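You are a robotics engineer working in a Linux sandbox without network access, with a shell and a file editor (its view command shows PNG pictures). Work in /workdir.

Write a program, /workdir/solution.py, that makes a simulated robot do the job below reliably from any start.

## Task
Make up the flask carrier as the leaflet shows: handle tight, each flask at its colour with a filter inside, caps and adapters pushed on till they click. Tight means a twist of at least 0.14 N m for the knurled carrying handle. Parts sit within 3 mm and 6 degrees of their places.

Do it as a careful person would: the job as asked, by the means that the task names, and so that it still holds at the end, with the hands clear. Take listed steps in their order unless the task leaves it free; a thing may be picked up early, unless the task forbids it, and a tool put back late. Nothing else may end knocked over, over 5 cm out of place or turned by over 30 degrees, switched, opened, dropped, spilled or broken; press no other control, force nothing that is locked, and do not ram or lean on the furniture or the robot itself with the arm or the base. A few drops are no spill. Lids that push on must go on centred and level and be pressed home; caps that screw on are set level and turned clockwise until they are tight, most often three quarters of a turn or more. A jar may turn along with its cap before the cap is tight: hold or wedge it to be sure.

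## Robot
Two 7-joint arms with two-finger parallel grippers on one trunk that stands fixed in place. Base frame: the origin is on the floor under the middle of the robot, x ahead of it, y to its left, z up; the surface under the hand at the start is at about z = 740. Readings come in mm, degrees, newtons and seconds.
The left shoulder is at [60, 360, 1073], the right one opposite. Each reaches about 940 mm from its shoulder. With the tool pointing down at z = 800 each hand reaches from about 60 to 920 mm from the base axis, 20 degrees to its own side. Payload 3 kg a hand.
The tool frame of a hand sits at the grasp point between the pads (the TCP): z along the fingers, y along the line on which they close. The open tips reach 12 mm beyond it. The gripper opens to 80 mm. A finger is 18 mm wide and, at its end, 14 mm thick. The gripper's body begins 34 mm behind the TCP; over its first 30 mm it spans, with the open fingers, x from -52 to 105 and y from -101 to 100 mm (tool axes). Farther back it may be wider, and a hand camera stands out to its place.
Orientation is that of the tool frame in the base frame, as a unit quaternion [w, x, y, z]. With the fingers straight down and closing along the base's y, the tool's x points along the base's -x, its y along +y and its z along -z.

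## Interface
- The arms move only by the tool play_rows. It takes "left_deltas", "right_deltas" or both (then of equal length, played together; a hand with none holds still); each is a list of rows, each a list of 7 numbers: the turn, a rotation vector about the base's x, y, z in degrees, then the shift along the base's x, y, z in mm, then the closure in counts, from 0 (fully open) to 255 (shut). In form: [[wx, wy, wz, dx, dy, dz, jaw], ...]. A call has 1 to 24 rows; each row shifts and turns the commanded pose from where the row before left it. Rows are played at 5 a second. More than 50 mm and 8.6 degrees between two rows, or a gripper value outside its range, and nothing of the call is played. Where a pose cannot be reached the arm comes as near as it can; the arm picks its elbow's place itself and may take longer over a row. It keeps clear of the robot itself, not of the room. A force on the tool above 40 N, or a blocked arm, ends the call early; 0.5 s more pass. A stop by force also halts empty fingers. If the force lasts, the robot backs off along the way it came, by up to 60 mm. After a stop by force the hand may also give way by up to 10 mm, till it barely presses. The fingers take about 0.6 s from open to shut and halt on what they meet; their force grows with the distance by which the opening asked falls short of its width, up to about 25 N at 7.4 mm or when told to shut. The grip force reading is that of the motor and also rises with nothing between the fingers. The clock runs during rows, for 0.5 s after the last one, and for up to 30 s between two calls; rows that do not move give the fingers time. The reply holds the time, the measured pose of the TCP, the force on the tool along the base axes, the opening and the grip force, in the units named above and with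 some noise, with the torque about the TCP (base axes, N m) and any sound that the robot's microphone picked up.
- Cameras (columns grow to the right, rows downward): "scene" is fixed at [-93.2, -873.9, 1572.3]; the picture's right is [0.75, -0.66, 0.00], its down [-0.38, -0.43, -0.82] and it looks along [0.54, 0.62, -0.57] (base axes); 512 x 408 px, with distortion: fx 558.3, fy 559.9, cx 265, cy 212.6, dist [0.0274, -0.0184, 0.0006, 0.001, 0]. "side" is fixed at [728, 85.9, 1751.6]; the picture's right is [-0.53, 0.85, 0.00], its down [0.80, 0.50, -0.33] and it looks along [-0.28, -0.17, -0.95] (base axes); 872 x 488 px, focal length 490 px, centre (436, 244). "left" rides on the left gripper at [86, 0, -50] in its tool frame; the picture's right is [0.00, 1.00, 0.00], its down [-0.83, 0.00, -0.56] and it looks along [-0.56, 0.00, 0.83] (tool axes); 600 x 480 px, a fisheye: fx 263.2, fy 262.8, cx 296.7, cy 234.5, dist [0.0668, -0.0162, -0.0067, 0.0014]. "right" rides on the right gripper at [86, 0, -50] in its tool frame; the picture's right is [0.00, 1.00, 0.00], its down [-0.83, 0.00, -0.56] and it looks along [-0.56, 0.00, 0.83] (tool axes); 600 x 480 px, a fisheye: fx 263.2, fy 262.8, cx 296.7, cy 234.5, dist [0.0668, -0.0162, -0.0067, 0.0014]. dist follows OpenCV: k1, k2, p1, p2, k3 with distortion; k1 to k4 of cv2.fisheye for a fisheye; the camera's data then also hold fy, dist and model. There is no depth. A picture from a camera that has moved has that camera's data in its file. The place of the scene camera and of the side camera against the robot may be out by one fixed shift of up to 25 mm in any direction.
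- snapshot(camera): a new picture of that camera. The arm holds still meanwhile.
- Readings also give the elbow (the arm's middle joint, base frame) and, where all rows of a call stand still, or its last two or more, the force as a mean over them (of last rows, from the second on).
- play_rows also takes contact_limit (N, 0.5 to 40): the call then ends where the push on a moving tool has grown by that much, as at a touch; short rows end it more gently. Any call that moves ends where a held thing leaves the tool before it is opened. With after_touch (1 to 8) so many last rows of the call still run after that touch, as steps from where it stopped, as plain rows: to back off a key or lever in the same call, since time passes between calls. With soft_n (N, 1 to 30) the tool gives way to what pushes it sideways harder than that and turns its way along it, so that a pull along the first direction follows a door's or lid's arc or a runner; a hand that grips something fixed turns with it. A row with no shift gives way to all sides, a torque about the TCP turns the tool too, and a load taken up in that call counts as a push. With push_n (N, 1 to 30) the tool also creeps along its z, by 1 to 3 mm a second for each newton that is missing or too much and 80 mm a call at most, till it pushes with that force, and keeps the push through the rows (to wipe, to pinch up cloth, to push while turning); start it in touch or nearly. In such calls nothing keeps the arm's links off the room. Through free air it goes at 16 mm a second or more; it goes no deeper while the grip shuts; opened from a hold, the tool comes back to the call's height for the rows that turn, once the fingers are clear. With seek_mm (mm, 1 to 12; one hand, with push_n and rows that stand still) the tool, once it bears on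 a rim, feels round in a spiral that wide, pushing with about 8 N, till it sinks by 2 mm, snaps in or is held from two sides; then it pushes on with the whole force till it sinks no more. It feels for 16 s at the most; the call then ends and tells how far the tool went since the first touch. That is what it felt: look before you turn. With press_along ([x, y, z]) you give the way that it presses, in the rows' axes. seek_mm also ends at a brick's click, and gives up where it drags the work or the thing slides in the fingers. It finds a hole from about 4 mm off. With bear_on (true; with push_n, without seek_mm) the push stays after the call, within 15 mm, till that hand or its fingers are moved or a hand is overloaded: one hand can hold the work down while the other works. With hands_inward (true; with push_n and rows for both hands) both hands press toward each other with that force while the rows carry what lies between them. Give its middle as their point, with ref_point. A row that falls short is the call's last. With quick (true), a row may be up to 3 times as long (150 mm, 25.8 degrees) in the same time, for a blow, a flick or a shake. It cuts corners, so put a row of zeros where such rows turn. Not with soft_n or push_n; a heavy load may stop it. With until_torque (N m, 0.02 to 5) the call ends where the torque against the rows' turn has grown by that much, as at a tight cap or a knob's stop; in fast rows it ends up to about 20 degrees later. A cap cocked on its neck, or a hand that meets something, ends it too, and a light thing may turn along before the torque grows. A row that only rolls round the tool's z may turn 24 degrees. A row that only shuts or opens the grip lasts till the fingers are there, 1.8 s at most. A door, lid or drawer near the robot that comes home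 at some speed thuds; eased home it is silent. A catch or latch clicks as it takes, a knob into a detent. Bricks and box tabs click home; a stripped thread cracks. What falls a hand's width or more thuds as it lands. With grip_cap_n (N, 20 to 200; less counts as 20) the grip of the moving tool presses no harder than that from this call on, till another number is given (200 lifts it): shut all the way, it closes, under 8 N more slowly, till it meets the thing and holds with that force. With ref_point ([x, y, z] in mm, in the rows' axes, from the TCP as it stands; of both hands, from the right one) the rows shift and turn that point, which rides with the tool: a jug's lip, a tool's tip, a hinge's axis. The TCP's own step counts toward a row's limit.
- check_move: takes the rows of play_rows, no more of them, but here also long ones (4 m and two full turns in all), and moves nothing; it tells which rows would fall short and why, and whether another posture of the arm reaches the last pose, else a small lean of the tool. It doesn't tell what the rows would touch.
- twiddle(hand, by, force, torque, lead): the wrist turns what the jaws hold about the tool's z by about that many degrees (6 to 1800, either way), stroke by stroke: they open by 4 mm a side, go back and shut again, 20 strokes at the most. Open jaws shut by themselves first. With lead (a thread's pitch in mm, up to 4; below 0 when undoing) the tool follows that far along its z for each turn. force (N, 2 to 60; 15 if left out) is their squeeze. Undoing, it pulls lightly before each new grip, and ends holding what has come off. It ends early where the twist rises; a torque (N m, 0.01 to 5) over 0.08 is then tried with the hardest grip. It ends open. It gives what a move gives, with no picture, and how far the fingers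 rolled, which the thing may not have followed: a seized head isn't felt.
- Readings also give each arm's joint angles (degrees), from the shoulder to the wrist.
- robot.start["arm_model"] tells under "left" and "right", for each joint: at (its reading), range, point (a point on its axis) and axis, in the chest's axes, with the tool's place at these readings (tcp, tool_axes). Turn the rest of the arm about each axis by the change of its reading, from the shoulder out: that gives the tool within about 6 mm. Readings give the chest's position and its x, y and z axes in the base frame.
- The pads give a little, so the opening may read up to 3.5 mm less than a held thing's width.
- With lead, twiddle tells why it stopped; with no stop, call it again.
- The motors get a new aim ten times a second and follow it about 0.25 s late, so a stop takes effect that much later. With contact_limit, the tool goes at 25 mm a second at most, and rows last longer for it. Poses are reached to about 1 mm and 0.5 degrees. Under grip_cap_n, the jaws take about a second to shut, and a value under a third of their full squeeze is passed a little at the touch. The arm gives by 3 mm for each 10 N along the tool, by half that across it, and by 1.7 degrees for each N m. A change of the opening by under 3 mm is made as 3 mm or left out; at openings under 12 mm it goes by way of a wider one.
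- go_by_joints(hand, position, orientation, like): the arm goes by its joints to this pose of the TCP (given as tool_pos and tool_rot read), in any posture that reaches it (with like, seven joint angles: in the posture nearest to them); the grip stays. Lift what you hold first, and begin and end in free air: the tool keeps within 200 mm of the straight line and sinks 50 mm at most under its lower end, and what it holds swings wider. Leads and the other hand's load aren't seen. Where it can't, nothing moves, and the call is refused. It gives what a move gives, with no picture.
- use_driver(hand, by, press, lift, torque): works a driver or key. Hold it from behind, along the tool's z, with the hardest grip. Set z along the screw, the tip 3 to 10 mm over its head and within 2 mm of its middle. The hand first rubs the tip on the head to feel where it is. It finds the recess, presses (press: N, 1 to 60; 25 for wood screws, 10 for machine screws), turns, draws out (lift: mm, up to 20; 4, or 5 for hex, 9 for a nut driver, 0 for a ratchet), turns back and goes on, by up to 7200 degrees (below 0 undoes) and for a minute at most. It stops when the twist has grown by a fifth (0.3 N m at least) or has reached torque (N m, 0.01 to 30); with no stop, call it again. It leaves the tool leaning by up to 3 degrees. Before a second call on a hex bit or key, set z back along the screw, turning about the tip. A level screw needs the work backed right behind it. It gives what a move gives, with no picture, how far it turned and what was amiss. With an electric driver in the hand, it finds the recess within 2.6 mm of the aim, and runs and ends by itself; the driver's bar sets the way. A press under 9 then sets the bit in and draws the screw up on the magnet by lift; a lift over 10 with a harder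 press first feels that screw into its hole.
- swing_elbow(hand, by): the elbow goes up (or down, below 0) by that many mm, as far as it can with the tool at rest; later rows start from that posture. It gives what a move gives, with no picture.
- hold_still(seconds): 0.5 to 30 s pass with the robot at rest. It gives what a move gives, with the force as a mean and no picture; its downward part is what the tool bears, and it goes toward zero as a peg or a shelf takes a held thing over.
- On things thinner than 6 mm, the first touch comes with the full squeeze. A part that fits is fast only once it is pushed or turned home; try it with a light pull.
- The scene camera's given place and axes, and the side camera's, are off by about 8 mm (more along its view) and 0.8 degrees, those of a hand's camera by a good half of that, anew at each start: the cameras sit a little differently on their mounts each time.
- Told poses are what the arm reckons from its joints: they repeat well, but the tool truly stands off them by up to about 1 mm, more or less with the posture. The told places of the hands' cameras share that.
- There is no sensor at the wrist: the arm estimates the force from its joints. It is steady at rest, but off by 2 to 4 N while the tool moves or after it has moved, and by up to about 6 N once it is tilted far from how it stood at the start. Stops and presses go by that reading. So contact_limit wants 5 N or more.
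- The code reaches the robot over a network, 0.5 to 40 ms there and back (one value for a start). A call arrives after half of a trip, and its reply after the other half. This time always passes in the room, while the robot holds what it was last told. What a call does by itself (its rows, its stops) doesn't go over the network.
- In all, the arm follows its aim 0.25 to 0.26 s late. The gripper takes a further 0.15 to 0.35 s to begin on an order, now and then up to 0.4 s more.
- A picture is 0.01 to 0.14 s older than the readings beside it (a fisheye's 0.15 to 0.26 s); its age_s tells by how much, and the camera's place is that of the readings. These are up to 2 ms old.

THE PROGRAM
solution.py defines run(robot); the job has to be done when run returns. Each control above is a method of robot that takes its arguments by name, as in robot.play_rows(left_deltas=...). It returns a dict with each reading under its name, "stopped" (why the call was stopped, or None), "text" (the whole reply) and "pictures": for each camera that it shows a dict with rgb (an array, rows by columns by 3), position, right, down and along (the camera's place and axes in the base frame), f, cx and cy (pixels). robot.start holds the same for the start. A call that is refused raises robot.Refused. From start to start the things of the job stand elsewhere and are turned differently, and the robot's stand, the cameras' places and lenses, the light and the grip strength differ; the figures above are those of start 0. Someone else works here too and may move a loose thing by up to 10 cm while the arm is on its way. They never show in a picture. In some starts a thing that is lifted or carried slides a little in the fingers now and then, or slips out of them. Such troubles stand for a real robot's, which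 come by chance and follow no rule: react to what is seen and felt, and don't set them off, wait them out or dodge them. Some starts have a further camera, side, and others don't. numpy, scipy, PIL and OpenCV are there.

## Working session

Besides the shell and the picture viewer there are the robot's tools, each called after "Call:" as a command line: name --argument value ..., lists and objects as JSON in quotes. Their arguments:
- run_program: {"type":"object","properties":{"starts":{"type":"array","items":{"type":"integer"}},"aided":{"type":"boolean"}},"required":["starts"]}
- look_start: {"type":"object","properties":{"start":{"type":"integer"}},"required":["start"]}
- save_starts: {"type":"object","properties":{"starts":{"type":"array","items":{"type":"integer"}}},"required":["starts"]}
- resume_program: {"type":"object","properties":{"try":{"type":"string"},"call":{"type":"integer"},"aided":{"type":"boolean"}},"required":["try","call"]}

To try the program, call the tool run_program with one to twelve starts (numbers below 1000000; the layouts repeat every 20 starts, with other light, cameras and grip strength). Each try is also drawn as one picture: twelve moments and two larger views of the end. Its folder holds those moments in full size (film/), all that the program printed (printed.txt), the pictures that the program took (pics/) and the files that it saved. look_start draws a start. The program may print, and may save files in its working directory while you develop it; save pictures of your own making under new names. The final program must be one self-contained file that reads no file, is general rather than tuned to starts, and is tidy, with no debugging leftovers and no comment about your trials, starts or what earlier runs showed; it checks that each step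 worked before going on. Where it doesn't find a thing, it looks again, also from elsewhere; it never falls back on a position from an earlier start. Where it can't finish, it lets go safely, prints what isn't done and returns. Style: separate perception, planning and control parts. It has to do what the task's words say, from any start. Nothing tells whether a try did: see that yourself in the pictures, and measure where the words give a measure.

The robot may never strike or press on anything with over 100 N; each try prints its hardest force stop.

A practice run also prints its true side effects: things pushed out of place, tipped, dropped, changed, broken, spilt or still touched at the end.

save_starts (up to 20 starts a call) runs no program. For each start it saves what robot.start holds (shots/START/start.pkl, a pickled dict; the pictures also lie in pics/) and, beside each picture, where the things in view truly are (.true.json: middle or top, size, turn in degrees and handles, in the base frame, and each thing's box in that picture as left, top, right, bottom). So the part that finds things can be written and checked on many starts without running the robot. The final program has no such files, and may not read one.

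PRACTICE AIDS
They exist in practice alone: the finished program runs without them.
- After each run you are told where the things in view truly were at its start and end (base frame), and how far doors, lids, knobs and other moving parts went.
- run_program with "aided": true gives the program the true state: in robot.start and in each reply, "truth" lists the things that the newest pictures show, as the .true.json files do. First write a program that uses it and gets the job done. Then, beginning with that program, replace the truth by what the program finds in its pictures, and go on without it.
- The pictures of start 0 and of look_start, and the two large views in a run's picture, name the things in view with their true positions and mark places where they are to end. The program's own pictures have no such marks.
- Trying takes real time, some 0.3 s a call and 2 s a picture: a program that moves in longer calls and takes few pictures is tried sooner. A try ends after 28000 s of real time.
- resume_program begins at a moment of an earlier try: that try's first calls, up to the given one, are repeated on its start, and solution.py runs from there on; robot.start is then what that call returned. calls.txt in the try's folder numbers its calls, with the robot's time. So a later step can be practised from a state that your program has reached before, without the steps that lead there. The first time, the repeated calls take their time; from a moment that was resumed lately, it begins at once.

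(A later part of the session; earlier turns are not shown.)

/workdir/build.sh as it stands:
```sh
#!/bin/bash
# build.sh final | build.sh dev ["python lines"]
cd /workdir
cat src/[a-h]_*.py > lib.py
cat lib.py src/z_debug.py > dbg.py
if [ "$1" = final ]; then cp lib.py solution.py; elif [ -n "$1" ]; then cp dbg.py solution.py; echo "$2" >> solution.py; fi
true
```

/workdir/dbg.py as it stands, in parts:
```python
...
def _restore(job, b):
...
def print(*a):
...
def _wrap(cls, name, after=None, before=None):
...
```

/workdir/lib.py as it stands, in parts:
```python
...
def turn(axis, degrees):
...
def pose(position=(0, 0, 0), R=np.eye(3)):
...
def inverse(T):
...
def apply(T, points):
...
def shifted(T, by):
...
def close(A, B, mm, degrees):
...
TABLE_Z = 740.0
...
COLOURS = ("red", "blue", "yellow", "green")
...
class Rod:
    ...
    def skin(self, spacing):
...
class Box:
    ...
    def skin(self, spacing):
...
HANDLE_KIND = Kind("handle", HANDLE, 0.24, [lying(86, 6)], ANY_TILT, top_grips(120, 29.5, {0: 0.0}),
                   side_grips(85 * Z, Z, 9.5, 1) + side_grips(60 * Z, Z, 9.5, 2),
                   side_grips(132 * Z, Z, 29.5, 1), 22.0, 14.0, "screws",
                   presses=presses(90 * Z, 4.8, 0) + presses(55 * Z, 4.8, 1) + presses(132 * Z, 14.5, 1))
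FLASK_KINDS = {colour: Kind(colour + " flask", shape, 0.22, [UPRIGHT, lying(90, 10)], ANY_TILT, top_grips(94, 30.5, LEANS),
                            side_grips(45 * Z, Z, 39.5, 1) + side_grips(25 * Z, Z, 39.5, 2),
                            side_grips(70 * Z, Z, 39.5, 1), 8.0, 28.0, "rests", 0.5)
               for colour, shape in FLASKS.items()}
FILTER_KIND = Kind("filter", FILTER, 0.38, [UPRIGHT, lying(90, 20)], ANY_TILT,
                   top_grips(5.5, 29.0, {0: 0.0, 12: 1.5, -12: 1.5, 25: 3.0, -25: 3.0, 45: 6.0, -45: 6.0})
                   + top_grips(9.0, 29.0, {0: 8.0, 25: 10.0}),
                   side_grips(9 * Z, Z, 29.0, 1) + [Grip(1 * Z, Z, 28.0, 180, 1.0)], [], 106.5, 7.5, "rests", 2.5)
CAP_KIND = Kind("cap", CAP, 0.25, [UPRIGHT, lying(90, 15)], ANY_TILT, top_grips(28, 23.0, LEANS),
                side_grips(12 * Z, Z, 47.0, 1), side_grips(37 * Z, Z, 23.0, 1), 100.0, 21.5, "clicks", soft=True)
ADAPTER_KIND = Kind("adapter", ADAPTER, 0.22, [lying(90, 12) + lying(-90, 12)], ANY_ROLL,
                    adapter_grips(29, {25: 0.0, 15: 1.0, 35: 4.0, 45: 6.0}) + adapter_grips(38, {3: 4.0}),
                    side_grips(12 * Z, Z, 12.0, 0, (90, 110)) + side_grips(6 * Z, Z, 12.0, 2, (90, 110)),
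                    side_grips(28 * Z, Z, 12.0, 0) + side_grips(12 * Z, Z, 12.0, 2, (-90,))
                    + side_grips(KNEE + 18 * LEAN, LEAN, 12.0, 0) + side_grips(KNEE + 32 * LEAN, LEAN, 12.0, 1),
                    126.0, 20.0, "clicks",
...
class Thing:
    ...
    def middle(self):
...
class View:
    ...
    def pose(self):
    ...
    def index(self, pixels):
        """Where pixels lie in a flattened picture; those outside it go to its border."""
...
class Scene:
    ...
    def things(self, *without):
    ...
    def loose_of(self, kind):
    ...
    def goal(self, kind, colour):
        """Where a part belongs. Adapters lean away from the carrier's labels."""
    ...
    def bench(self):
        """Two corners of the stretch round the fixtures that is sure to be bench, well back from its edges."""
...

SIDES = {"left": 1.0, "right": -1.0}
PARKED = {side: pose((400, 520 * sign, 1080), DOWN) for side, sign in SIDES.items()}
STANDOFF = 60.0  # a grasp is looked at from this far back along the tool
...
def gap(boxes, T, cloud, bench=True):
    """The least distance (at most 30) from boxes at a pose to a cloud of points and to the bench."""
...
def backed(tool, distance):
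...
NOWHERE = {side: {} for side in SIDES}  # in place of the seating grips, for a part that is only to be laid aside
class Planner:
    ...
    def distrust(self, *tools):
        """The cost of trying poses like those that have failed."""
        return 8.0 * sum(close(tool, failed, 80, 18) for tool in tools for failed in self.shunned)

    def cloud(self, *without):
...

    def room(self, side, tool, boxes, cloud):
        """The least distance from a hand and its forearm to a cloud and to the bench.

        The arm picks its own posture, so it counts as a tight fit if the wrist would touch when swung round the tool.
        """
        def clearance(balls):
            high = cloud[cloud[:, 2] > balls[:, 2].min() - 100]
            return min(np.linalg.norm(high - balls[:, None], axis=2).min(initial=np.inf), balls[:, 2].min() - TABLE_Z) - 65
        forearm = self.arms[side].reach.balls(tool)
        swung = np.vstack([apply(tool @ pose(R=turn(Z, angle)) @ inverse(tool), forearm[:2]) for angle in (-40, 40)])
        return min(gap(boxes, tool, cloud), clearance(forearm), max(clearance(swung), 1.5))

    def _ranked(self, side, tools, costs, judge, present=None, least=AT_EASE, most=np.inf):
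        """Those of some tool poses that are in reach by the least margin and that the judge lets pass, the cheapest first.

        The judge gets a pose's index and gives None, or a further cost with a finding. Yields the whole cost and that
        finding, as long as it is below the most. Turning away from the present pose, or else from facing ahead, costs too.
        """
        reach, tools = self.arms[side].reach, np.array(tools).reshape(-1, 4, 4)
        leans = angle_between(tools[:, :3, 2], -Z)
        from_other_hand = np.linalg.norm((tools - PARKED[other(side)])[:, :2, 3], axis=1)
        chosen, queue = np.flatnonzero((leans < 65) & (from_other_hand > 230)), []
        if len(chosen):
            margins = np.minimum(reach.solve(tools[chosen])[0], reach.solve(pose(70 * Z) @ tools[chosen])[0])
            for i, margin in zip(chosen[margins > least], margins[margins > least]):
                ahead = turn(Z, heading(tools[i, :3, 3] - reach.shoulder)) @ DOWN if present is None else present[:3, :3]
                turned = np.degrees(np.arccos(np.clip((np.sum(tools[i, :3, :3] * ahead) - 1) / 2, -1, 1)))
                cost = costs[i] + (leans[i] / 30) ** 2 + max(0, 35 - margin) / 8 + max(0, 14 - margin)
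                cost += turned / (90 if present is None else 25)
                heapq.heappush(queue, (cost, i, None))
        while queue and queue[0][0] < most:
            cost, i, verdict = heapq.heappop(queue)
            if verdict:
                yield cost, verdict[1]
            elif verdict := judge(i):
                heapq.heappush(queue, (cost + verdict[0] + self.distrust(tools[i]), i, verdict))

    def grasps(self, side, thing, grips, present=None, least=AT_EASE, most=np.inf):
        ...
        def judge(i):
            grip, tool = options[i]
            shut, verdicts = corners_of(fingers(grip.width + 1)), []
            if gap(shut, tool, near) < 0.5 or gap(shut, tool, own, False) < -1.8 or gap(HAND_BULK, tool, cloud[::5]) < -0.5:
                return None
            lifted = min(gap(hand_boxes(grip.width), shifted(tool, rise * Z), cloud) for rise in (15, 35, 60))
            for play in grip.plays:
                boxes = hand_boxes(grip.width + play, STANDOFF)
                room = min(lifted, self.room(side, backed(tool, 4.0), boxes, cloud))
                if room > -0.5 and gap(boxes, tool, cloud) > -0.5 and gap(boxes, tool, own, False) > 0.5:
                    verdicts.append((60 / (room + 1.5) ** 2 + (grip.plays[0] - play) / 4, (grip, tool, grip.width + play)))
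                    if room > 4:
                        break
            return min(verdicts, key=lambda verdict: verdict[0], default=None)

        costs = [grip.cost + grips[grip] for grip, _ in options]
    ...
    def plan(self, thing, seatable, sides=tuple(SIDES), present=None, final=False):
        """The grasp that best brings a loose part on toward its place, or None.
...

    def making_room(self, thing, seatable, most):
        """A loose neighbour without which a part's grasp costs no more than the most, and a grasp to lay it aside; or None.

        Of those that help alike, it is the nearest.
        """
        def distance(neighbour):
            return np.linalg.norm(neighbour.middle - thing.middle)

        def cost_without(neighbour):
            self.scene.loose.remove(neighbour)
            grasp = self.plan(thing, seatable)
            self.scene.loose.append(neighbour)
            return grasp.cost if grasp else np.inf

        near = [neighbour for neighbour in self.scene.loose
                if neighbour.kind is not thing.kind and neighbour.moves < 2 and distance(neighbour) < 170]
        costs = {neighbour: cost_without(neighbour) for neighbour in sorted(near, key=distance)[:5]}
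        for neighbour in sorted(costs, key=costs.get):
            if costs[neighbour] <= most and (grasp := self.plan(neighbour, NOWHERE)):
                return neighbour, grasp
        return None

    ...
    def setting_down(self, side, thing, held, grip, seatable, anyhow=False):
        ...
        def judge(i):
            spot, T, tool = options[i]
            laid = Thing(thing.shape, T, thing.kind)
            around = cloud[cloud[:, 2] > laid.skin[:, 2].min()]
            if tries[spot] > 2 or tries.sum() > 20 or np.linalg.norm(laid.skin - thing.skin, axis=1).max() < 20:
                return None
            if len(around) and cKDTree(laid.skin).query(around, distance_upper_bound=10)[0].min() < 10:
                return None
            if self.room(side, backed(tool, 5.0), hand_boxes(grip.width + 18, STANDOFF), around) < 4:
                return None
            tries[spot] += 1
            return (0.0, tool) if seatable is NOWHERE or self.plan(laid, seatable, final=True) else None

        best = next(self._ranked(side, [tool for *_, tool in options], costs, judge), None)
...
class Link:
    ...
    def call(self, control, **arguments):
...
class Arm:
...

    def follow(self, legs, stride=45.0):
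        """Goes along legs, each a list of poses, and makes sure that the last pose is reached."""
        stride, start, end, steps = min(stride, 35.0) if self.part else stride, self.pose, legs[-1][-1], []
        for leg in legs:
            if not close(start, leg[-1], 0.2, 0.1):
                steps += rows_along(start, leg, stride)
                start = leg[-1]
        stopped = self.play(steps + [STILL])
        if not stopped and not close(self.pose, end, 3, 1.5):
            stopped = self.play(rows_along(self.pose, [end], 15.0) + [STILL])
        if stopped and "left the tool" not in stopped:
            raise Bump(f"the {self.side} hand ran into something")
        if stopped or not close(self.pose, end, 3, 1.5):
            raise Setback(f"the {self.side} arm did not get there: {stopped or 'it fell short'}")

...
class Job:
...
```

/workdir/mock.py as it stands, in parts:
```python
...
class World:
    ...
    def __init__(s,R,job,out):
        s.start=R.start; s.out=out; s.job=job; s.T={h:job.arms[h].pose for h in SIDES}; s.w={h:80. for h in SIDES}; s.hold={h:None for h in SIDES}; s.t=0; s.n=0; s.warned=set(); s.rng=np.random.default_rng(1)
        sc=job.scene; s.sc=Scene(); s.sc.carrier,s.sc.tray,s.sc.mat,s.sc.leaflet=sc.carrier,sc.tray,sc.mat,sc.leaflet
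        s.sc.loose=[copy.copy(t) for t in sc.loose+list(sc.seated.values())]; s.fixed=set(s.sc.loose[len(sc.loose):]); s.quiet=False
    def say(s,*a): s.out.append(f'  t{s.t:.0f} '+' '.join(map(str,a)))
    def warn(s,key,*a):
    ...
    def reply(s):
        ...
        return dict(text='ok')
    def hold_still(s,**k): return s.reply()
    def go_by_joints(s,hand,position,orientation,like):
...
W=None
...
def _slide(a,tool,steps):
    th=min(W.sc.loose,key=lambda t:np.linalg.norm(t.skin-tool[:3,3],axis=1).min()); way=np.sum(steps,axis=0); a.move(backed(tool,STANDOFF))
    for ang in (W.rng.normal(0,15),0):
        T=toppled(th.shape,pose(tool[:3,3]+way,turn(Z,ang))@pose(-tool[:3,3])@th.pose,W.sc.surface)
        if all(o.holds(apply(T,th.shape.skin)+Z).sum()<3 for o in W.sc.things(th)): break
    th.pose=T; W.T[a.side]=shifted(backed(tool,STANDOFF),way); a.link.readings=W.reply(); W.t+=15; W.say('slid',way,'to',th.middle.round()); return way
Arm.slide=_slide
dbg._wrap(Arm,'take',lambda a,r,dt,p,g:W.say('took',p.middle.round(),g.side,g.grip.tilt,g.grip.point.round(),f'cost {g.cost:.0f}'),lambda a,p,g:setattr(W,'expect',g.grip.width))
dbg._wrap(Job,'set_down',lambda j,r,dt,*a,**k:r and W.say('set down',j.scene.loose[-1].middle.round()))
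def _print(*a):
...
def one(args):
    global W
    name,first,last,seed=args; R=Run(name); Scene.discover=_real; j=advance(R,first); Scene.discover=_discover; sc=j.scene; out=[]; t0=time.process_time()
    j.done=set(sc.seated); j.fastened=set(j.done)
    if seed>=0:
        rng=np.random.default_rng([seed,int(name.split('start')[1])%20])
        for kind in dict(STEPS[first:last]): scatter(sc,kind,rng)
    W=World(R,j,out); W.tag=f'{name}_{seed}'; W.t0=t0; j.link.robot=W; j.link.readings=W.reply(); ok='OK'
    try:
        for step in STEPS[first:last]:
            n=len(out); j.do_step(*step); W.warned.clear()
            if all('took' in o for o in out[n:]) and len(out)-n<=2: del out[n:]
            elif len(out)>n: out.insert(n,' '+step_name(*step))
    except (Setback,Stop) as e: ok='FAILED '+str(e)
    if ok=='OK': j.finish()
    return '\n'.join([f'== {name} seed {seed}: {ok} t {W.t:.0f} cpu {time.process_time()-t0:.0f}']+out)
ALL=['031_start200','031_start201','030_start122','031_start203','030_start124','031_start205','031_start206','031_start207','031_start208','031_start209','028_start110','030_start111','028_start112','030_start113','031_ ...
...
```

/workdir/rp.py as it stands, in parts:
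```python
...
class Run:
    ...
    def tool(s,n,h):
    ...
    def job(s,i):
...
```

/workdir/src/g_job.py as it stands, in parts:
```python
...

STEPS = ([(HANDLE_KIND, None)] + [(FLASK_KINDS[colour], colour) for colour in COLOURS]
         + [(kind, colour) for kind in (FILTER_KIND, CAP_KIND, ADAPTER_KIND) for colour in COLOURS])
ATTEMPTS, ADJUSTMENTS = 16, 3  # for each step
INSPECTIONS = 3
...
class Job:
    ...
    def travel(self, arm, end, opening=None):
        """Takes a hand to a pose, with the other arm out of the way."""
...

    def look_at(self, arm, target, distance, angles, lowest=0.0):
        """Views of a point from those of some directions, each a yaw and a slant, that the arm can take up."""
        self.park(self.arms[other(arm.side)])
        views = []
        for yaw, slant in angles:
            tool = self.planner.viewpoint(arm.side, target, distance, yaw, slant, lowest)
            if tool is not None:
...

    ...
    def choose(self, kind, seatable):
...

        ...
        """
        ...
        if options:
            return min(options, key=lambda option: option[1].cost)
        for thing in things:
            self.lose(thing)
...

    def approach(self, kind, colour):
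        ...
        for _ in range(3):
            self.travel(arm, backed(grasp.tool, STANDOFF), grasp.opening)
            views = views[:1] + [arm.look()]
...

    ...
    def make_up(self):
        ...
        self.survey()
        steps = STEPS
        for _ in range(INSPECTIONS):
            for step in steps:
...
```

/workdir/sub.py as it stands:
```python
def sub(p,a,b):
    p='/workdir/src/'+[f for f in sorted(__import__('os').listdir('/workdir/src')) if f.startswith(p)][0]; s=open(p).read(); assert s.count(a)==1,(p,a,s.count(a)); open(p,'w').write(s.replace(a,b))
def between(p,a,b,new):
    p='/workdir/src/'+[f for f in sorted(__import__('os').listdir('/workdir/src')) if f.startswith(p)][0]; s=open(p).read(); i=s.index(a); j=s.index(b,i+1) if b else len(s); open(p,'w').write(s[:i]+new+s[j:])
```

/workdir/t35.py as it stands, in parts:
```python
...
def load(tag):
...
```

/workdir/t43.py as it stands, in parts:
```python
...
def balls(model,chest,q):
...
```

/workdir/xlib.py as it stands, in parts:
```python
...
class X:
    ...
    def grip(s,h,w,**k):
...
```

```bash
cd /workdir && python3 - <<'EOF'
s=open('mock.py').read()
old=s[s.index("dbg._wrap(Arm,'take'"):s.index("dbg._wrap(Job,'set_down'")]
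new='''def _swung(side,T):
    cl=np.vstack([t.skin for t in W.sc.things() if t.skin[:,2].max()>830]); pb=W.job.arms[side].reach.balls(T)
    c=cKDTree(cl).query(np.vstack([apply(T@pose(R=turn(Z,a))@inverse(T),pb[:2]) for a in (-60,-30,0,30,60)]))[0].min()-65; W.tight.append(round(c)); return f'swung {c:.0f}'
dbg._wrap(Arm,'take',lambda a,r,dt,p,g:W.say('took',p.middle.round(),g.side,g.grip.tilt,g.grip.point.round(),f'cost {g.cost:.0f}',_swung(a.side,g.tool)),lambda a,p,g:setattr(W,'expect',g.grip.width))
'''
s=s.replace(old,new).replace("s.quiet=False\n    def say","s.quiet=False; s.tight=[]\n    def say").replace("W.t+=15; W.say('slid',way,'to',th.middle.round())","W.t+=15; W.say('slid',way,'to',th.middle.round(),_swung(a.side,tool),_swung(a.side,shifted(tool,way)))")
s=s.replace("cpu {time.process_time()-t0:.0f}']","cpu {time.process_time()-t0:.0f} n {len(W.tight)} tight {[c for c in W.tight if c<5]}']")
open('mock.py','w').write(s)
EOF
./build.sh; (time python3 mock.py 13:17 -1) > m_base.txt 2>&1; grep "==" m_base.txt | sort -t t -k3; tail -4 m_base.txt; ls *.png | head -40
```

```text
== 028_start110 seed -1: OK t 157 cpu 10 n 5 tight []
== 030_start111 seed -1: OK t 328 cpu 88 n 13 tight [1, -39, -23, -5, -31, -18]
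== 028_start112 seed -1: OK t 173 cpu 18 n 6 tight []
== 030_start113 seed -1: OK t 197 cpu 44 n 8 tight []
== 030_start116 seed -1: OK t 256 cpu 71 n 9 tight [-34]
== 030_start122 seed -1: OK t 270 cpu 37 n 11 tight [2]
== 030_start124 seed -1: OK t 160 cpu 13 n 6 tight []
== 030_start135 seed -1: OK t 210 cpu 25 n 7 tight [-35]
== 031_start200 seed -1: OK t 218 cpu 29 n 8 tight [-7]
== 031_start201 seed -1: OK t 304 cpu 52 n 12 tight [3]
== 031_start203 seed -1: OK t 186 cpu 22 n 7 tight [-12]
== 031_start205 seed -1: OK t 160 cpu 12 n 6 tight []
== 031_start206 seed -1: OK t 226 cpu 39 n 10 tight [2]
== 031_start207 seed -1: OK t 178 cpu 45 n 7 tight []
== 031_start208 seed -1: OK t 204 cpu 32 n 8 tight [-18, -27]
== 031_start209 seed -1: OK t 192 cpu 22 n 8 tight []
== 031_start214 seed -1: OK t 196 cpu 25 n 8 tight []
== 031_start217 seed -1: OK t 264 cpu 83 n 10 tight []
== 031_start218 seed -1: OK t 202 cpu 21 n 6 tight [-10]
== 031_start219 seed -1: OK t 237 cpu 90 n 10 tight [0, -23]

real	7m12.958s
user	12m43.514s
sys	0m16.886s
o.png
v.png
```

```bash
cd /workdir && cat m_base.txt | cut -c1-130 | awk '/^==/{p=($0 !~ /tight \[\]/)} p'; find . -iname "*leaf*" | head; python3 - <<'EOF'
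import cv2,glob,json,numpy as np
best=[]
for f in glob.glob('/workdir/runs/034_start31[0-9]/pics/*.json'):
    d=json.load(open(f))
    if 'scene' in f or 'side' in f: continue
    p=np.array(d['position']); a=np.array(d['along']); w=np.array([900,-50,870])-p
    best.append((np.degrees(np.arccos(a@w/np.linalg.norm(w)))+np.linalg.norm(w)/8,f))
print(sorted(best)[:4])
f=sorted(best)[0][1].replace('.json','.png'); cv2.imwrite('/workdir/v.png',cv2.resize(cv2.imread(f),None,fx=2.4,fy=2.4,interpolation=cv2.INTER_CUBIC))
EOF
```

```text
== 031_start200 seed -1: OK t 218 cpu 29 n 8 tight [-7]
 adapter at yellow
  t72 took [ 582. -342.  748.] right 90 [ 0. 23. 70.] cost 33 swung 113
  t73 !!! adapter hits fixture 16 [ 606. -348.  759.]
  t82 set down [494. -97. 748.]
  t93 took [494. -97. 748.] right 90 [ 0.  0. 12.] cost 18 swung 40
  t109 took [ 510.   -6. 1007.] left 25 [ 0.  0. 44.] cost 4 swung 144
 adapter at green
  t147 took [ 676. -324.  747.] right -90 [ 0.  0. 12.] cost 35 swung 48
  t157 set down [474. -97. 748.]
  t172 took [474. -97. 748.] right 90 [ 0.  0. 12.] cost 17 swung -7
  t191 took [ 510.   -6. 1007.] left 25 [ 0.  0. 44.] cost 4 swung 144
== 031_start201 seed -1: OK t 304 cpu 52 n 12 tight [3]
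 adapter at blue
  t41 took [ 530. -401.  754.] right -90 [ 0. 23. 70.] cost 34 swung 181
  t51 set down [ 471. -358.  754.]
  t62 took [ 471. -358.  754.] right 90 [ 0.  0. 12.] cost 24 swung 147
  t82 took [ 512.   -1. 1007.] left -25 [ 0.  0. 44.] cost 10 swung 142
 adapter at yellow
  t120 took [ 605. -264.  750.] right -90 [ 0. 23. 70.] cost 35 swung 11
  t129 set down [ 461. -208.  748.]
  t140 took [ 461. -208.  748.] right 90 [ 0.  0. 12.] cost 18 swung 19
  t163 took [ 513.    3. 1008.] left -15 [ 0.  0. 43.] cost 10 swung 135
 adapter at green
  t211 slid [  0. -40.   0.] to [ 655. -475.  748.] swung 100 swung 102
  t229 took [ 655. -475.  748.] right -90 [ 0.  0. 28.] cost 31 swung 78
  t238 set down [ 461. -198.  748.]
  t256 took [ 461. -198.  748.] left 90 [ 0.  0. 12.] cost 18 swung 3
  t277 took [ 485.    6. 1028.] right 25 [ 0.  0. 44.] cost 5 swung 119
== 030_start122 seed -1: OK t 270 cpu 37 n 11 tight [2]
 adapter at yellow
  t111 slid [16. 40.  0.] to [ 740. -183.  748.] swung 25 swung 10
  t132 took [ 740. -183.  748.] right 90 [ 0.  0. 12.] cost 20 swung 2
  t152 took [ 590.    3. 1016.] left -3 [ 0.  0. 50.] cost 15 swung 133
 adapter at green
  t201 slid [ 16. -32.   0.] to [ 794. -410.  748.] swung 119 swung 107
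  t218 took [ 794. -410.  748.] right 90 [ 0.  0. 12.] cost 32 swung 72
  t241 took [ 590.    3. 1016.] left -3 [ 0.  0. 50.] cost 21 swung 133
== 031_start203 seed -1: OK t 186 cpu 22 n 7 tight [-12]
 adapter at green
  t112 slid [  0. -40.   0.] to [ 599. -386.  748.] swung 54 swung 89
  t132 took [ 599. -386.  748.] right 90 [ 0.  0. 12.] cost 17 swung 106
  t150 took [ 510.   -6. 1007.] left 25 [ 0.  0. 44.] cost 6 swung 135
== 031_start206 seed -1: OK t 226 cpu 39 n 10 tight [2]
 adapter at yellow
  t78 slid [ 0. 48.  0.] to [ 558. -226.  748.] swung 19 swung 2
  t98 took [ 558. -226.  748.] right 90 [ 0.  0. 12.] cost 17 swung 9
  t115 took [ 510.   -6. 1007.] left 25 [ 0.  0. 44.] cost 4 swung 144
 adapter at green
  t163 slid [  0. -32.   0.] to [ 658. -488.  748.] swung 71 swung 70
  t181 took [ 658. -488.  748.] right 90 [ 0.  0. 12.] cost 17 swung 87
  t200 took [ 514.   -6. 1011.] left 25 [ 0.  0. 44.] cost 3 swung 143
== 031_start208 seed -1: OK t 204 cpu 32 n 8 tight [-18, -27]
 adapter at green
  t109 slid [  48. -216.    0.] to [ 827. -373.  748.] swung -18 swung 33
  t127 took [ 827. -373.  748.] right 90 [ 0.  0. 12.] cost 33 swung 60
  t137 set down [576. -59. 748.]
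  t153 took [576. -59. 748.] left 90 [ 0.  0. 12.] cost 22 swung -27
  t176 took [ 585.   14. 1016.] right 25 [ 0.  0. 44.] cost 6 swung 119
== 030_start111 seed -1: OK t 328 cpu 88 n 13 tight [1, -39, -23, -5, -31, -18]
 adapter at blue
  t45 took [ 683. -285.  747.] right -90 [ 0.  0. 28.] cost 31 swung 1
  t56 set down [ 562. -223.  748.]
  t71 took [ 562. -223.  748.] right 90 [0. 0. 6.] cost 26 swung -39
  t90 took [ 510.   -6. 1007.] left 25 [ 0.  0. 44.] cost 4 swung 144
 adapter at yellow
  t140 slid [  8. -40.   0.] to [ 646. -488.  748.] swung 113 swung 126
  t158 took [ 646. -488.  748.] right -90 [ 0.  0. 28.] cost 31 swung 102
  t168 set down [ 502. -213.  748.]
  t188 took [ 502. -213.  748.] right 90 [ 0.  0. 12.] cost 26 swung -23
  t208 took [ 516.   -6. 1016.] left 25 [ 0.  0. 44.] cost 4 swung 137
 adapter at green
  t256 slid [-104.   32.    0.] to [ 531. -213.  748.] swung -5 swung -31
  t282 took [ 531. -213.  748.] right 90 [ 0.  0. 12.] cost 17 swung -18
  t302 took [ 486.   -4. 1030.] left 15 [ 0.  0. 43.] cost 6 swung 113
== 030_start135 seed -1: OK t 210 cpu 25 n 7 tight [-35]
 adapter at green
  t135 took [ 739. -226.  747.] right 90 [ 0. 13. 60.] cost 36 swung -35
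  t145 set down [ 557. -164.  748.]
  t163 took [ 557. -164.  748.] right 90 [ 0.  0. 12.] cost 17 swung 23
  t184 took [ 563.   -4. 1030.] left 15 [ 0.  0. 43.] cost 5 swung 113
== 030_start116 seed -1: OK t 256 cpu 71 n 9 tight [-34]
 adapter at yellow
  t99 slid [ 16. 232.   0.] to [729.  -7. 748.] swung 9 swung 22
  t122 took [729.  -7. 748.] left 90 [ 0. 13. 60.] cost 33 swung 6
  t131 set down [716.   1. 748.]
  t148 took [716.   1. 748.] left 90 [ 0.  0. 12.] cost 18 swung 7
  t168 took [ 532.    4. 1030.] right 15 [ 0.  0. 43.] cost 6 swung 90
== 031_start218 seed -1: OK t 202 cpu 21 n 6 tight [-10]
 adapter at green
  t125 took [ 631. -213.  789.] right 70 [ 0. 13. 60.] cost 36 swung 58
  t142 took [ 577.  -16. 1010.] left 90 [ 0.  0. 12.] cost 1 swung 122
  t163 took [ 557.   -5. 1006.] right 3 [ 0.  0. 50.] cost 10 swung 126
== 031_start219 seed -1: OK t 237 cpu 90 n 10 tight [0, -23]
 adapter at blue
  t37 !!! reach right -4.2669845855824455 [ 557. -351. 1080.]
  t46 took [ 635. -295.  789.] right -15 [ 0.  0. 43.] cost 8 swung 122
 adapter at yellow
  t87 slid [  0. -40.   0.] to [ 694. -384.  748.] swung 87 swung 126
  t105 took [ 694. -384.  748.] right 90 [ 0.  0. 12.] cost 17 swung 146
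  t122 took [ 546.   -6. 1007.] left 25 [ 0.  0. 44.] cost 4 swung 144
 adapter at green
  t171 slid [-160.   48.    0.] to [ 561. -139.  748.] swung 11 swung 0
  t192 took [ 561. -139.  748.] right 90 [ 0.  0. 12.] cost 17 swung -23
  t210 took [ 546.   -6. 1007.] left 25 [ 0.  0. 44.] cost 4 swung 144

real	7m12.958s
user	12m43.514s
sys	0m16.886s
[(np.float64(51.62273879234927), '/workdir/runs/034_start315/pics/466_right.json'), (np.float64(54.612688146189214), '/workdir/runs/034_start315/pics/496_right.json'), (np.float64(54.77832773672906), '/workdir/runs/034_start315/pics/329_right.json'), (np.float64(55.11555011641871), '/workdir/runs/034_start315/pics/350_right.json')]
```

View /workdir/v.png

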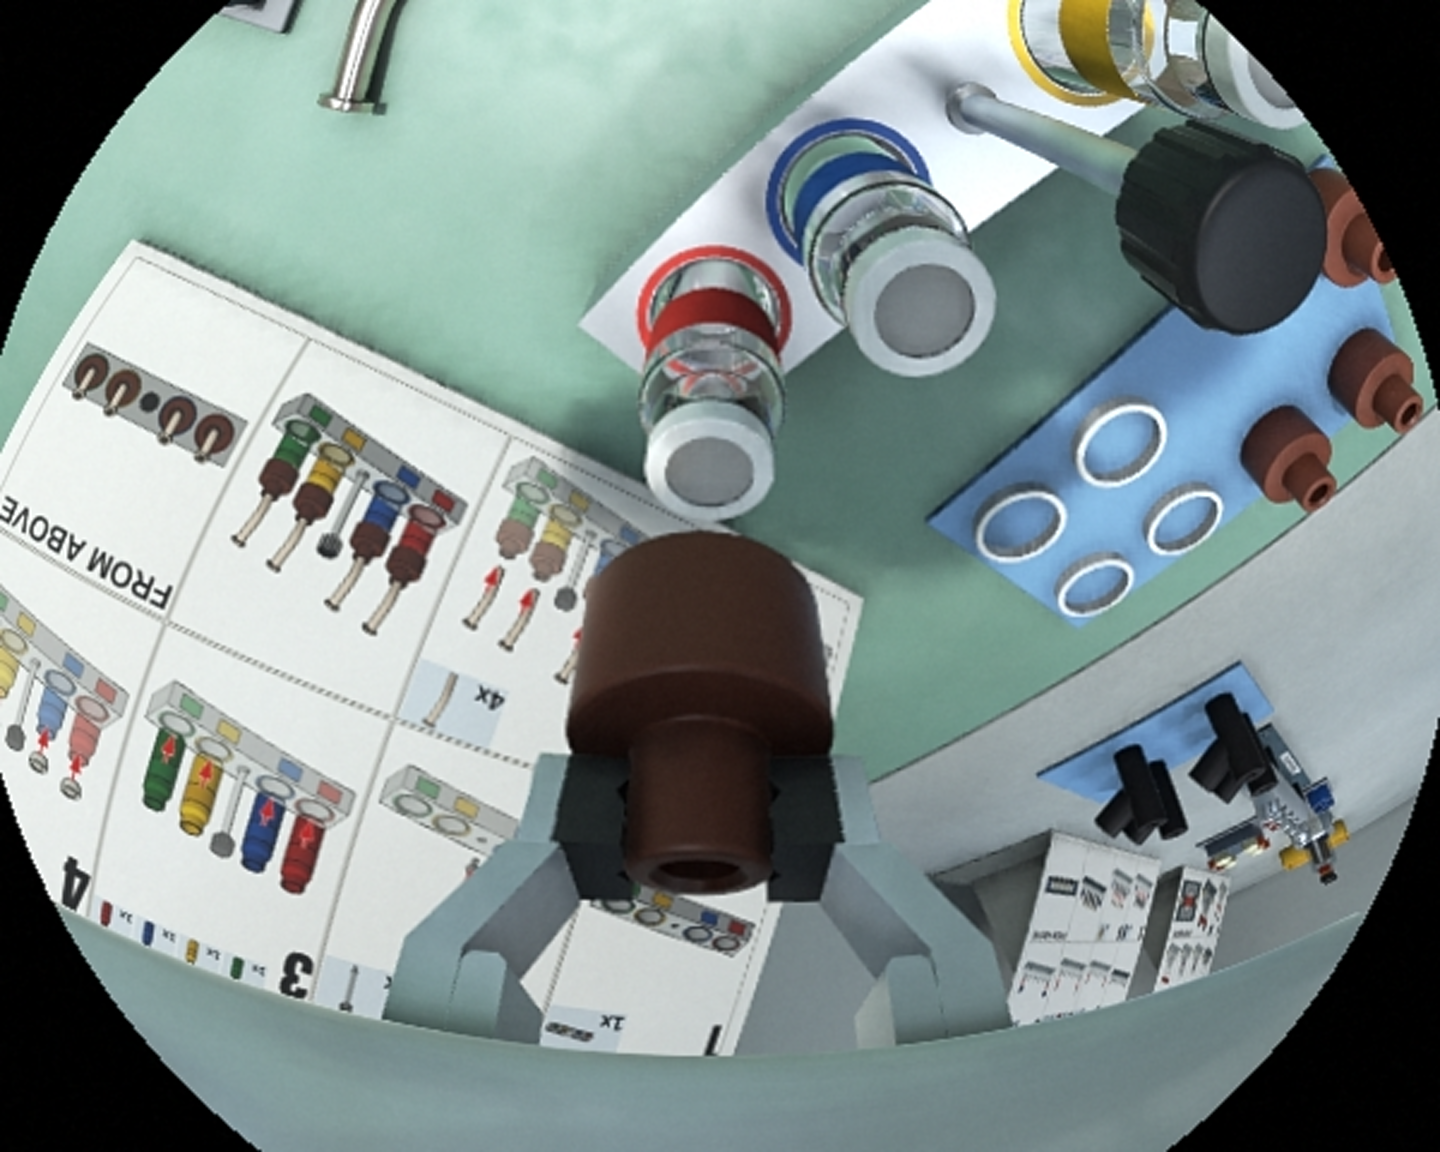

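```bash
cd /workdir && cat > e2.py <<'EOF'
from sub import *
between('e_','    def room(self, side, tool, boxes, cloud):','    def _ranked(','''    def arm_room(self, side, tool, cloud):
        """The least distances from a forearm to a cloud and to the bench: with the elbow up, and swung round the tool."""
        def clearance(balls):
            high = cloud[cloud[:, 2] > balls[:, 2].min() - 100]
            return min(np.linalg.norm(high - balls[:, None], axis=2).min(initial=np.inf), balls[:, 2].min() - TABLE_Z) - 65
        forearm = self.arms[side].reach.balls(tool)
        swung = np.vstack([apply(tool @ pose(R=turn(Z, angle)) @ inverse(tool), forearm[:2]) for angle in (-40, 40)])
        return clearance(forearm), clearance(swung)

    def room(self, side, tool, boxes, cloud):
        """The least distance from a hand and its forearm to a cloud and to the bench.

        The arm picks its own posture, so it counts as a tight fit if the wrist would touch when swung.
        """
        elbow_up, swung = self.arm_room(side, tool, cloud)
        return min(gap(boxes, tool, cloud), elbow_up, max(swung, 1.5))

''')
sub('e_','''            return min(verdicts, key=lambda verdict: verdict[0], default=None)
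''','''            if not verdicts:
                return None
            cost, finding = min(verdicts, key=lambda verdict: verdict[0])
            return cost + max(0.0, -self.arm_room(side, tool, cloud)[1]) / 2, finding
''')
sub('e_','''        return 8.0 * sum(close(tool, failed, 80, 18) for tool in tools for failed in self.shunned)
''','''        return 8.0 * sum(close(tool, failed, 80, 18) for tool in tools for failed in self.shunned) ** 1.5
''')
sub('e_','''            return (0.0, tool) if seatable is NOWHERE or self.plan(laid, seatable, final=True) else None
''','''            if seatable is NOWHERE:
                return 0.0, tool
            onward = self.plan(laid, seatable, final=True)
            return onward and (onward.cost / 3, tool)
''')
sub('e_','''    def making_room(self''','''    def urgency(self, thing):
        """How much it is worth to take a part now: an adapter that lies by the carrier gets hemmed in by those put on."""
        if thing.kind is not ADAPTER_KIND or thing.in_hole:
            return 0.0
        seats = np.array([self.scene.goal(ADAPTER_KIND, colour)[:2, 3] for colour in COLOURS])
        return np.clip((300 - np.linalg.norm(seats - thing.middle[:2], axis=1).min()) / 4, 0, 45)

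    def order(self):
        """The steps in their order. The adapters begin at the end of the carrier that is farther from those lying loose."""
        def distance(step):
            return sum(np.linalg.norm(thing.middle - self.scene.goal(*step)[:3, 3]) for thing in self.scene.loose_of(step[0]))
        first, last = STEPS[:-len(COLOURS)], STEPS[-len(COLOURS):]
        return first + max(last, last[::-1], key=lambda steps: distance(steps[0]))

    def making_room(self''')
sub('g_','''STEPS = ([(HANDLE_KIND, None)] + [(FLASK_KINDS[colour], colour) for colour in COLOURS]
         + [(kind, colour) for kind in (FILTER_KIND, CAP_KIND, ADAPTER_KIND) for colour in COLOURS])
''','')
sub('e_','''SIDES = {"left": 1.0''','''STEPS = ([(HANDLE_KIND, None)] + [(FLASK_KINDS[colour], colour) for colour in COLOURS]
         + [(kind, colour) for kind in (FILTER_KIND, CAP_KIND, ADAPTER_KIND) for colour in COLOURS])
SIDES = {"left": 1.0''')
sub('g_','''        steps = STEPS
''','''        steps = self.planner.order()
''')
sub('g_','''key=lambda option: option[1].cost)
''','''key=lambda option: option[1].cost - self.planner.urgency(option[0]))
''')
sub('g_','''    def look_at(self''','''    def stand_off(self, grasp):
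        """Takes a hand to the standoff of a grasp, and raises its elbow if the wrist will have little room."""
        arm = self.arms[grasp.side]
        self.travel(arm, backed(grasp.tool, STANDOFF), grasp.opening)
        if self.planner.arm_room(arm.side, grasp.tool, self.planner.cloud())[1] < 15:
            arm.raise_elbow()

    def look_at(self''')
p='/workdir/src/g_job.py'; s=open(p).read(); i=s.index('    def look_at(self'); s=s[:i]+s[i:].replace('self.travel(arm, backed(grasp.tool, STANDOFF), grasp.opening)','self.stand_off(grasp)'); open(p,'w').write(s)
sub('f_','''    def follow(self''','''    def raise_elbow(self):
        self.link.call("swing_elbow", hand=self.side, by=150)

    def follow(self''')
s=open('/workdir/mock.py').read()
s=s.replace("for step in STEPS[first:last]:\n            n=len","for step in j.planner.order()[first:last]:\n            n=len").replace("    def hold_still(s,**k)","    def swing_elbow(s,**k): return s.reply()\n    def hold_still(s,**k)")
open('/workdir/mock.py','w').write(s)
EOF
python3 e2.py && ./build.sh && python3 unused.py | head -4 && grep -n "stand_off" src/g_job.py && (time python3 mock.py 13:17 -1) > m_1.txt 2>&1; grep "==" m_1.txt | sort -t t -k3; tail -4 m_1.txt
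```

```text
unused ['run', '__init__', '__init__', '__init__', '__init__', '__init__', '__init__', '__init__', '__init__', '__init__', '__init__', '__init__', '__init__', '__init__']
attrs stored only []
outline {'eye', 'spacing', 'streaks'}
[]
59:    def stand_off(self, grasp):
191:            self.stand_off(grasp)
203:            self.stand_off(grasp)
338:        self.stand_off(grasp)
341:        self.stand_off(grasp)
== 028_start110 seed -1: OK t 148 cpu 10 n 5 tight []
== 030_start111 seed -1: OK t 327 cpu 75 n 12 tight [2, -24]
== 028_start112 seed -1: OK t 173 cpu 20 n 6 tight []
== 030_start113 seed -1: OK t 173 cpu 46 n 6 tight []
== 030_start116 seed -1: OK t 228 cpu 28 n 8 tight []
== 030_start122 seed -1: OK t 276 cpu 47 n 11 tight [-3]
== 030_start124 seed -1: OK t 160 cpu 23 n 6 tight []
== 030_start135 seed -1: OK t 238 cpu 50 n 8 tight [-1]
== 031_start200 seed -1: OK t 218 cpu 53 n 8 tight [-29]
== 031_start201 seed -1: OK t 305 cpu 86 n 12 tight [3]
== 031_start203 seed -1: OK t 184 cpu 22 n 7 tight []
== 031_start205 seed -1: OK t 172 cpu 29 n 6 tight []
== 031_start206 seed -1: OK t 226 cpu 56 n 10 tight [2]
== 031_start207 seed -1: OK t 198 cpu 36 n 8 tight [-1]
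== 031_start208 seed -1: FAILED adapter at green: no way to take it was found t 148 cpu 61 n 5 tight []
== 031_start209 seed -1: OK t 193 cpu 28 n 8 tight []
== 031_start214 seed -1: OK t 196 cpu 35 n 8 tight []
== 031_start217 seed -1: OK t 277 cpu 100 n 10 tight []
== 031_start218 seed -1: OK t 201 cpu 23 n 6 tight []
== 031_start219 seed -1: OK t 272 cpu 51 n 11 tight [-1]

real	7m35.336s
user	14m29.197s
sys	0m13.411s
```

```bash
cd /workdir; for f in m_base.txt m_1.txt; do echo "--- $f"; cat $f | cut -c1-130 | awk '/^==/{p=($0 ~ /start(208|200|111|219|217)/)} p' | grep -A40 "start208" | awk 'NR>1&&/^==/{exit} 1'; done;  cat m_1.txt | cut -c1-130 | awk '/^==/{p=($0 ~ /start(200|111|219|217)/)} p'; grep -c '!!!' m_base.txt m_1.txt; grep '!!!' m_1.txt
cat > t41.py <<'EOF'
from rp import *
def draw(sc,f='v.png'):
    img=np.full((900,1300,3),255,np.uint8)
    def px(P): return np.column_stack([500-P[:,1]*1.5, 900-(P[:,0]-380)*1.5]).astype(int)
    for t in sc.things():
        P=t.skin; o=np.argsort(P[:,2])
        for p,q in zip(P[o],px(P[o])):
            z=np.clip((p[2]-740)/200,0,1); cv2.circle(img,tuple(q),1,(int(255*(1-z)),150 if t in sc.loose else 0,int(255*z)),-1)
    cv2.imwrite(f,img)
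if __name__=='__main__':
    R=Run(sys.argv[1]); j=Job(R); dbg._restore(j,pickle.load(open(f'mk/{sys.argv[1]}_{sys.argv[2]}.pkl','rb'))); draw(j.scene)
EOF
python3 t41.py 031_start208 -1
```

```text
--- m_base.txt
== 031_start208 seed -1: OK t 204 cpu 32 n 8 tight [-18, -27]
 adapter at green
  t109 slid [  48. -216.    0.] to [ 827. -373.  748.] swung -18 swung 33
  t127 took [ 827. -373.  748.] right 90 [ 0.  0. 12.] cost 33 swung 60
  t137 set down [576. -59. 748.]
  t153 took [576. -59. 748.] left 90 [ 0.  0. 12.] cost 22 swung -27
  t176 took [ 585.   14. 1016.] right 25 [ 0.  0. 44.] cost 6 swung 119
--- m_1.txt
== 031_start208 seed -1: FAILED adapter at green: no way to take it was found t 148 cpu 61 n 5 tight []
  t105 slid [16. 16.  0.] to [ 796. -139.  748.] swung 64 swung 51
  t115 >> adapter at green: no way to take it was found
  t121 >> adapter at green: no way to take it was found
  t128 >> adapter at green: no way to take it was found
  t134 >> adapter at green: no way to take it was found
  t141 >> adapter at green: no way to take it was found
  t148 >> adapter at green: no way to take it was found
== 031_start200 seed -1: OK t 218 cpu 53 n 8 tight [-29]
 adapter at blue
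  t72 took [ 676. -324.  747.] right -90 [ 0.  0. 12.] cost 36 swung 90
  t82 set down [474. -87. 748.]
  t97 took [474. -87. 748.] right 90 [ 0.  0. 12.] cost 18 swung -29
  t116 took [ 510.   -6. 1007.] left 25 [ 0.  0. 44.] cost 4 swung 144
 adapter at red
  t155 took [ 582. -342.  748.] right 90 [ 0. 23. 70.] cost 34 swung 138
  t155 !!! adapter hits fixture 16 [ 606. -348.  759.]
  t163 set down [ 474. -247.  754.]
  t173 took [ 474. -247.  754.] right 90 [ 0.  0. 12.] cost 18 swung 117
  t189 took [ 510.   -6. 1007.] left 25 [ 0.  0. 44.] cost 5 swung 144
== 030_start111 seed -1: OK t 327 cpu 75 n 12 tight [2, -24]
 adapter at green
  t14 took [ 637. -242.  747.] right 90 [ 0. 23. 70.] cost 30 swung 21
  t25 set down [ 482. -213.  748.]
  t44 took [ 482. -213.  748.] left 90 [ 0.  0. 12.] cost 15 swung 2
  t61 took [ 516.   -5. 1013.] right 15 [ 0.  0. 43.] cost 6 swung 137
 adapter at yellow
  t110 took [ 683. -285.  747.] right -90 [ 0.  0. 28.] cost 30 swung 37
  t120 set down [ 482. -213.  748.]
  t133 took [ 482. -213.  748.] right 90 [ 0.  0. 12.] cost 18 swung 13
  t153 took [ 510.   -6. 1007.] left 25 [ 0.  0. 44.] cost 4 swung 144
 adapter at red
  t235 slid [  8. -40.   0.] to [ 646. -488.  748.] swung 114 swung 126
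  t253 took [ 646. -488.  748.] right -90 [ 0.  0. 28.] cost 31 swung 102
  t267 set down [ 502. -193.  748.]
  t283 took [ 502. -193.  748.] right 90 [ 0.  0. 12.] cost 20 swung -24
  t300 took [ 512.  -11. 1013.] left 15 [ 0.  0. 43.] cost 8 swung 132
== 031_start219 seed -1: OK t 272 cpu 51 n 11 tight [-1]
 adapter at green
  t25 slid [ 8. 56.  0.] to [ 727. -131.  748.] swung 40 swung 31
  t50 took [ 727. -131.  748.] right -90 [ 0. 13. 60.] cost 30 swung -1
  t65 set down [526. -98. 748.]
  t82 took [526. -98. 748.] right 90 [ 0.  0. 12.] cost 16 swung 14
  t102 took [ 546.   -6. 1007.] left 25 [ 0.  0. 44.] cost 4 swung 144
 adapter at blue
  t161 !!! reach right -4.227963126984299 [ 557. -351. 1080.]
  t170 took [ 635. -295.  789.] right -15 [ 0.  0. 43.] cost 8 swung 105
 adapter at red
  t209 slid [  0. -40.   0.] to [ 695. -383.  748.] swung 108 swung 133
  t227 took [ 695. -383.  748.] right 90 [ 0.  0. 12.] cost 19 swung 145
  t244 took [ 546.   -6. 1007.] left 25 [ 0.  0. 44.] cost 5 swung 144
== 031_start217 seed -1: OK t 277 cpu 100 n 10 tight []
 adapter at red
  t12 took [ 670. -251.  789.] right 25 [ 0.  0. 44.] cost 25 swung 126
  t26 set down [558.  66. 748.]
  t49 took [558.  66. 748.] left 25 [ 0.  0. 44.] cost 6 swung 84
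 adapter at yellow
  t124 slid [-104.   24.    0.] to [ 569. -104.  748.] swung 43 swung 52
  t144 took [ 569. -104.  748.] right 90 [ 0.  0. 12.] cost 20 swung 74
  t161 took [ 587.   -6. 1007.] left 25 [ 0.  0. 44.] cost 4 swung 80
 adapter at green
  t199 took [ 793. -267.  747.] right -90 [ 0.  0. 28.] cost 32 swung 92
  t217 set down [558. 136. 748.]
  t234 took [558. 136. 748.] right 90 [ 0.  0. 12.] cost 17 swung 43
  t251 took [ 587.   -6. 1007.] left 25 [ 0.  0. 44.] cost 3 swung 80

real	7m35.336s
user	14m29.197s
sys	0m13.411s
m_base.txt:3
m_1.txt:3
  t155 !!! adapter hits fixture 16 [ 606. -348.  759.]
  t180 !!! reach left -4.570121869758086 [ 546. -233. 1080.]
  t161 !!! reach right -4.227963126984299 [ 557. -351. 1080.]
```

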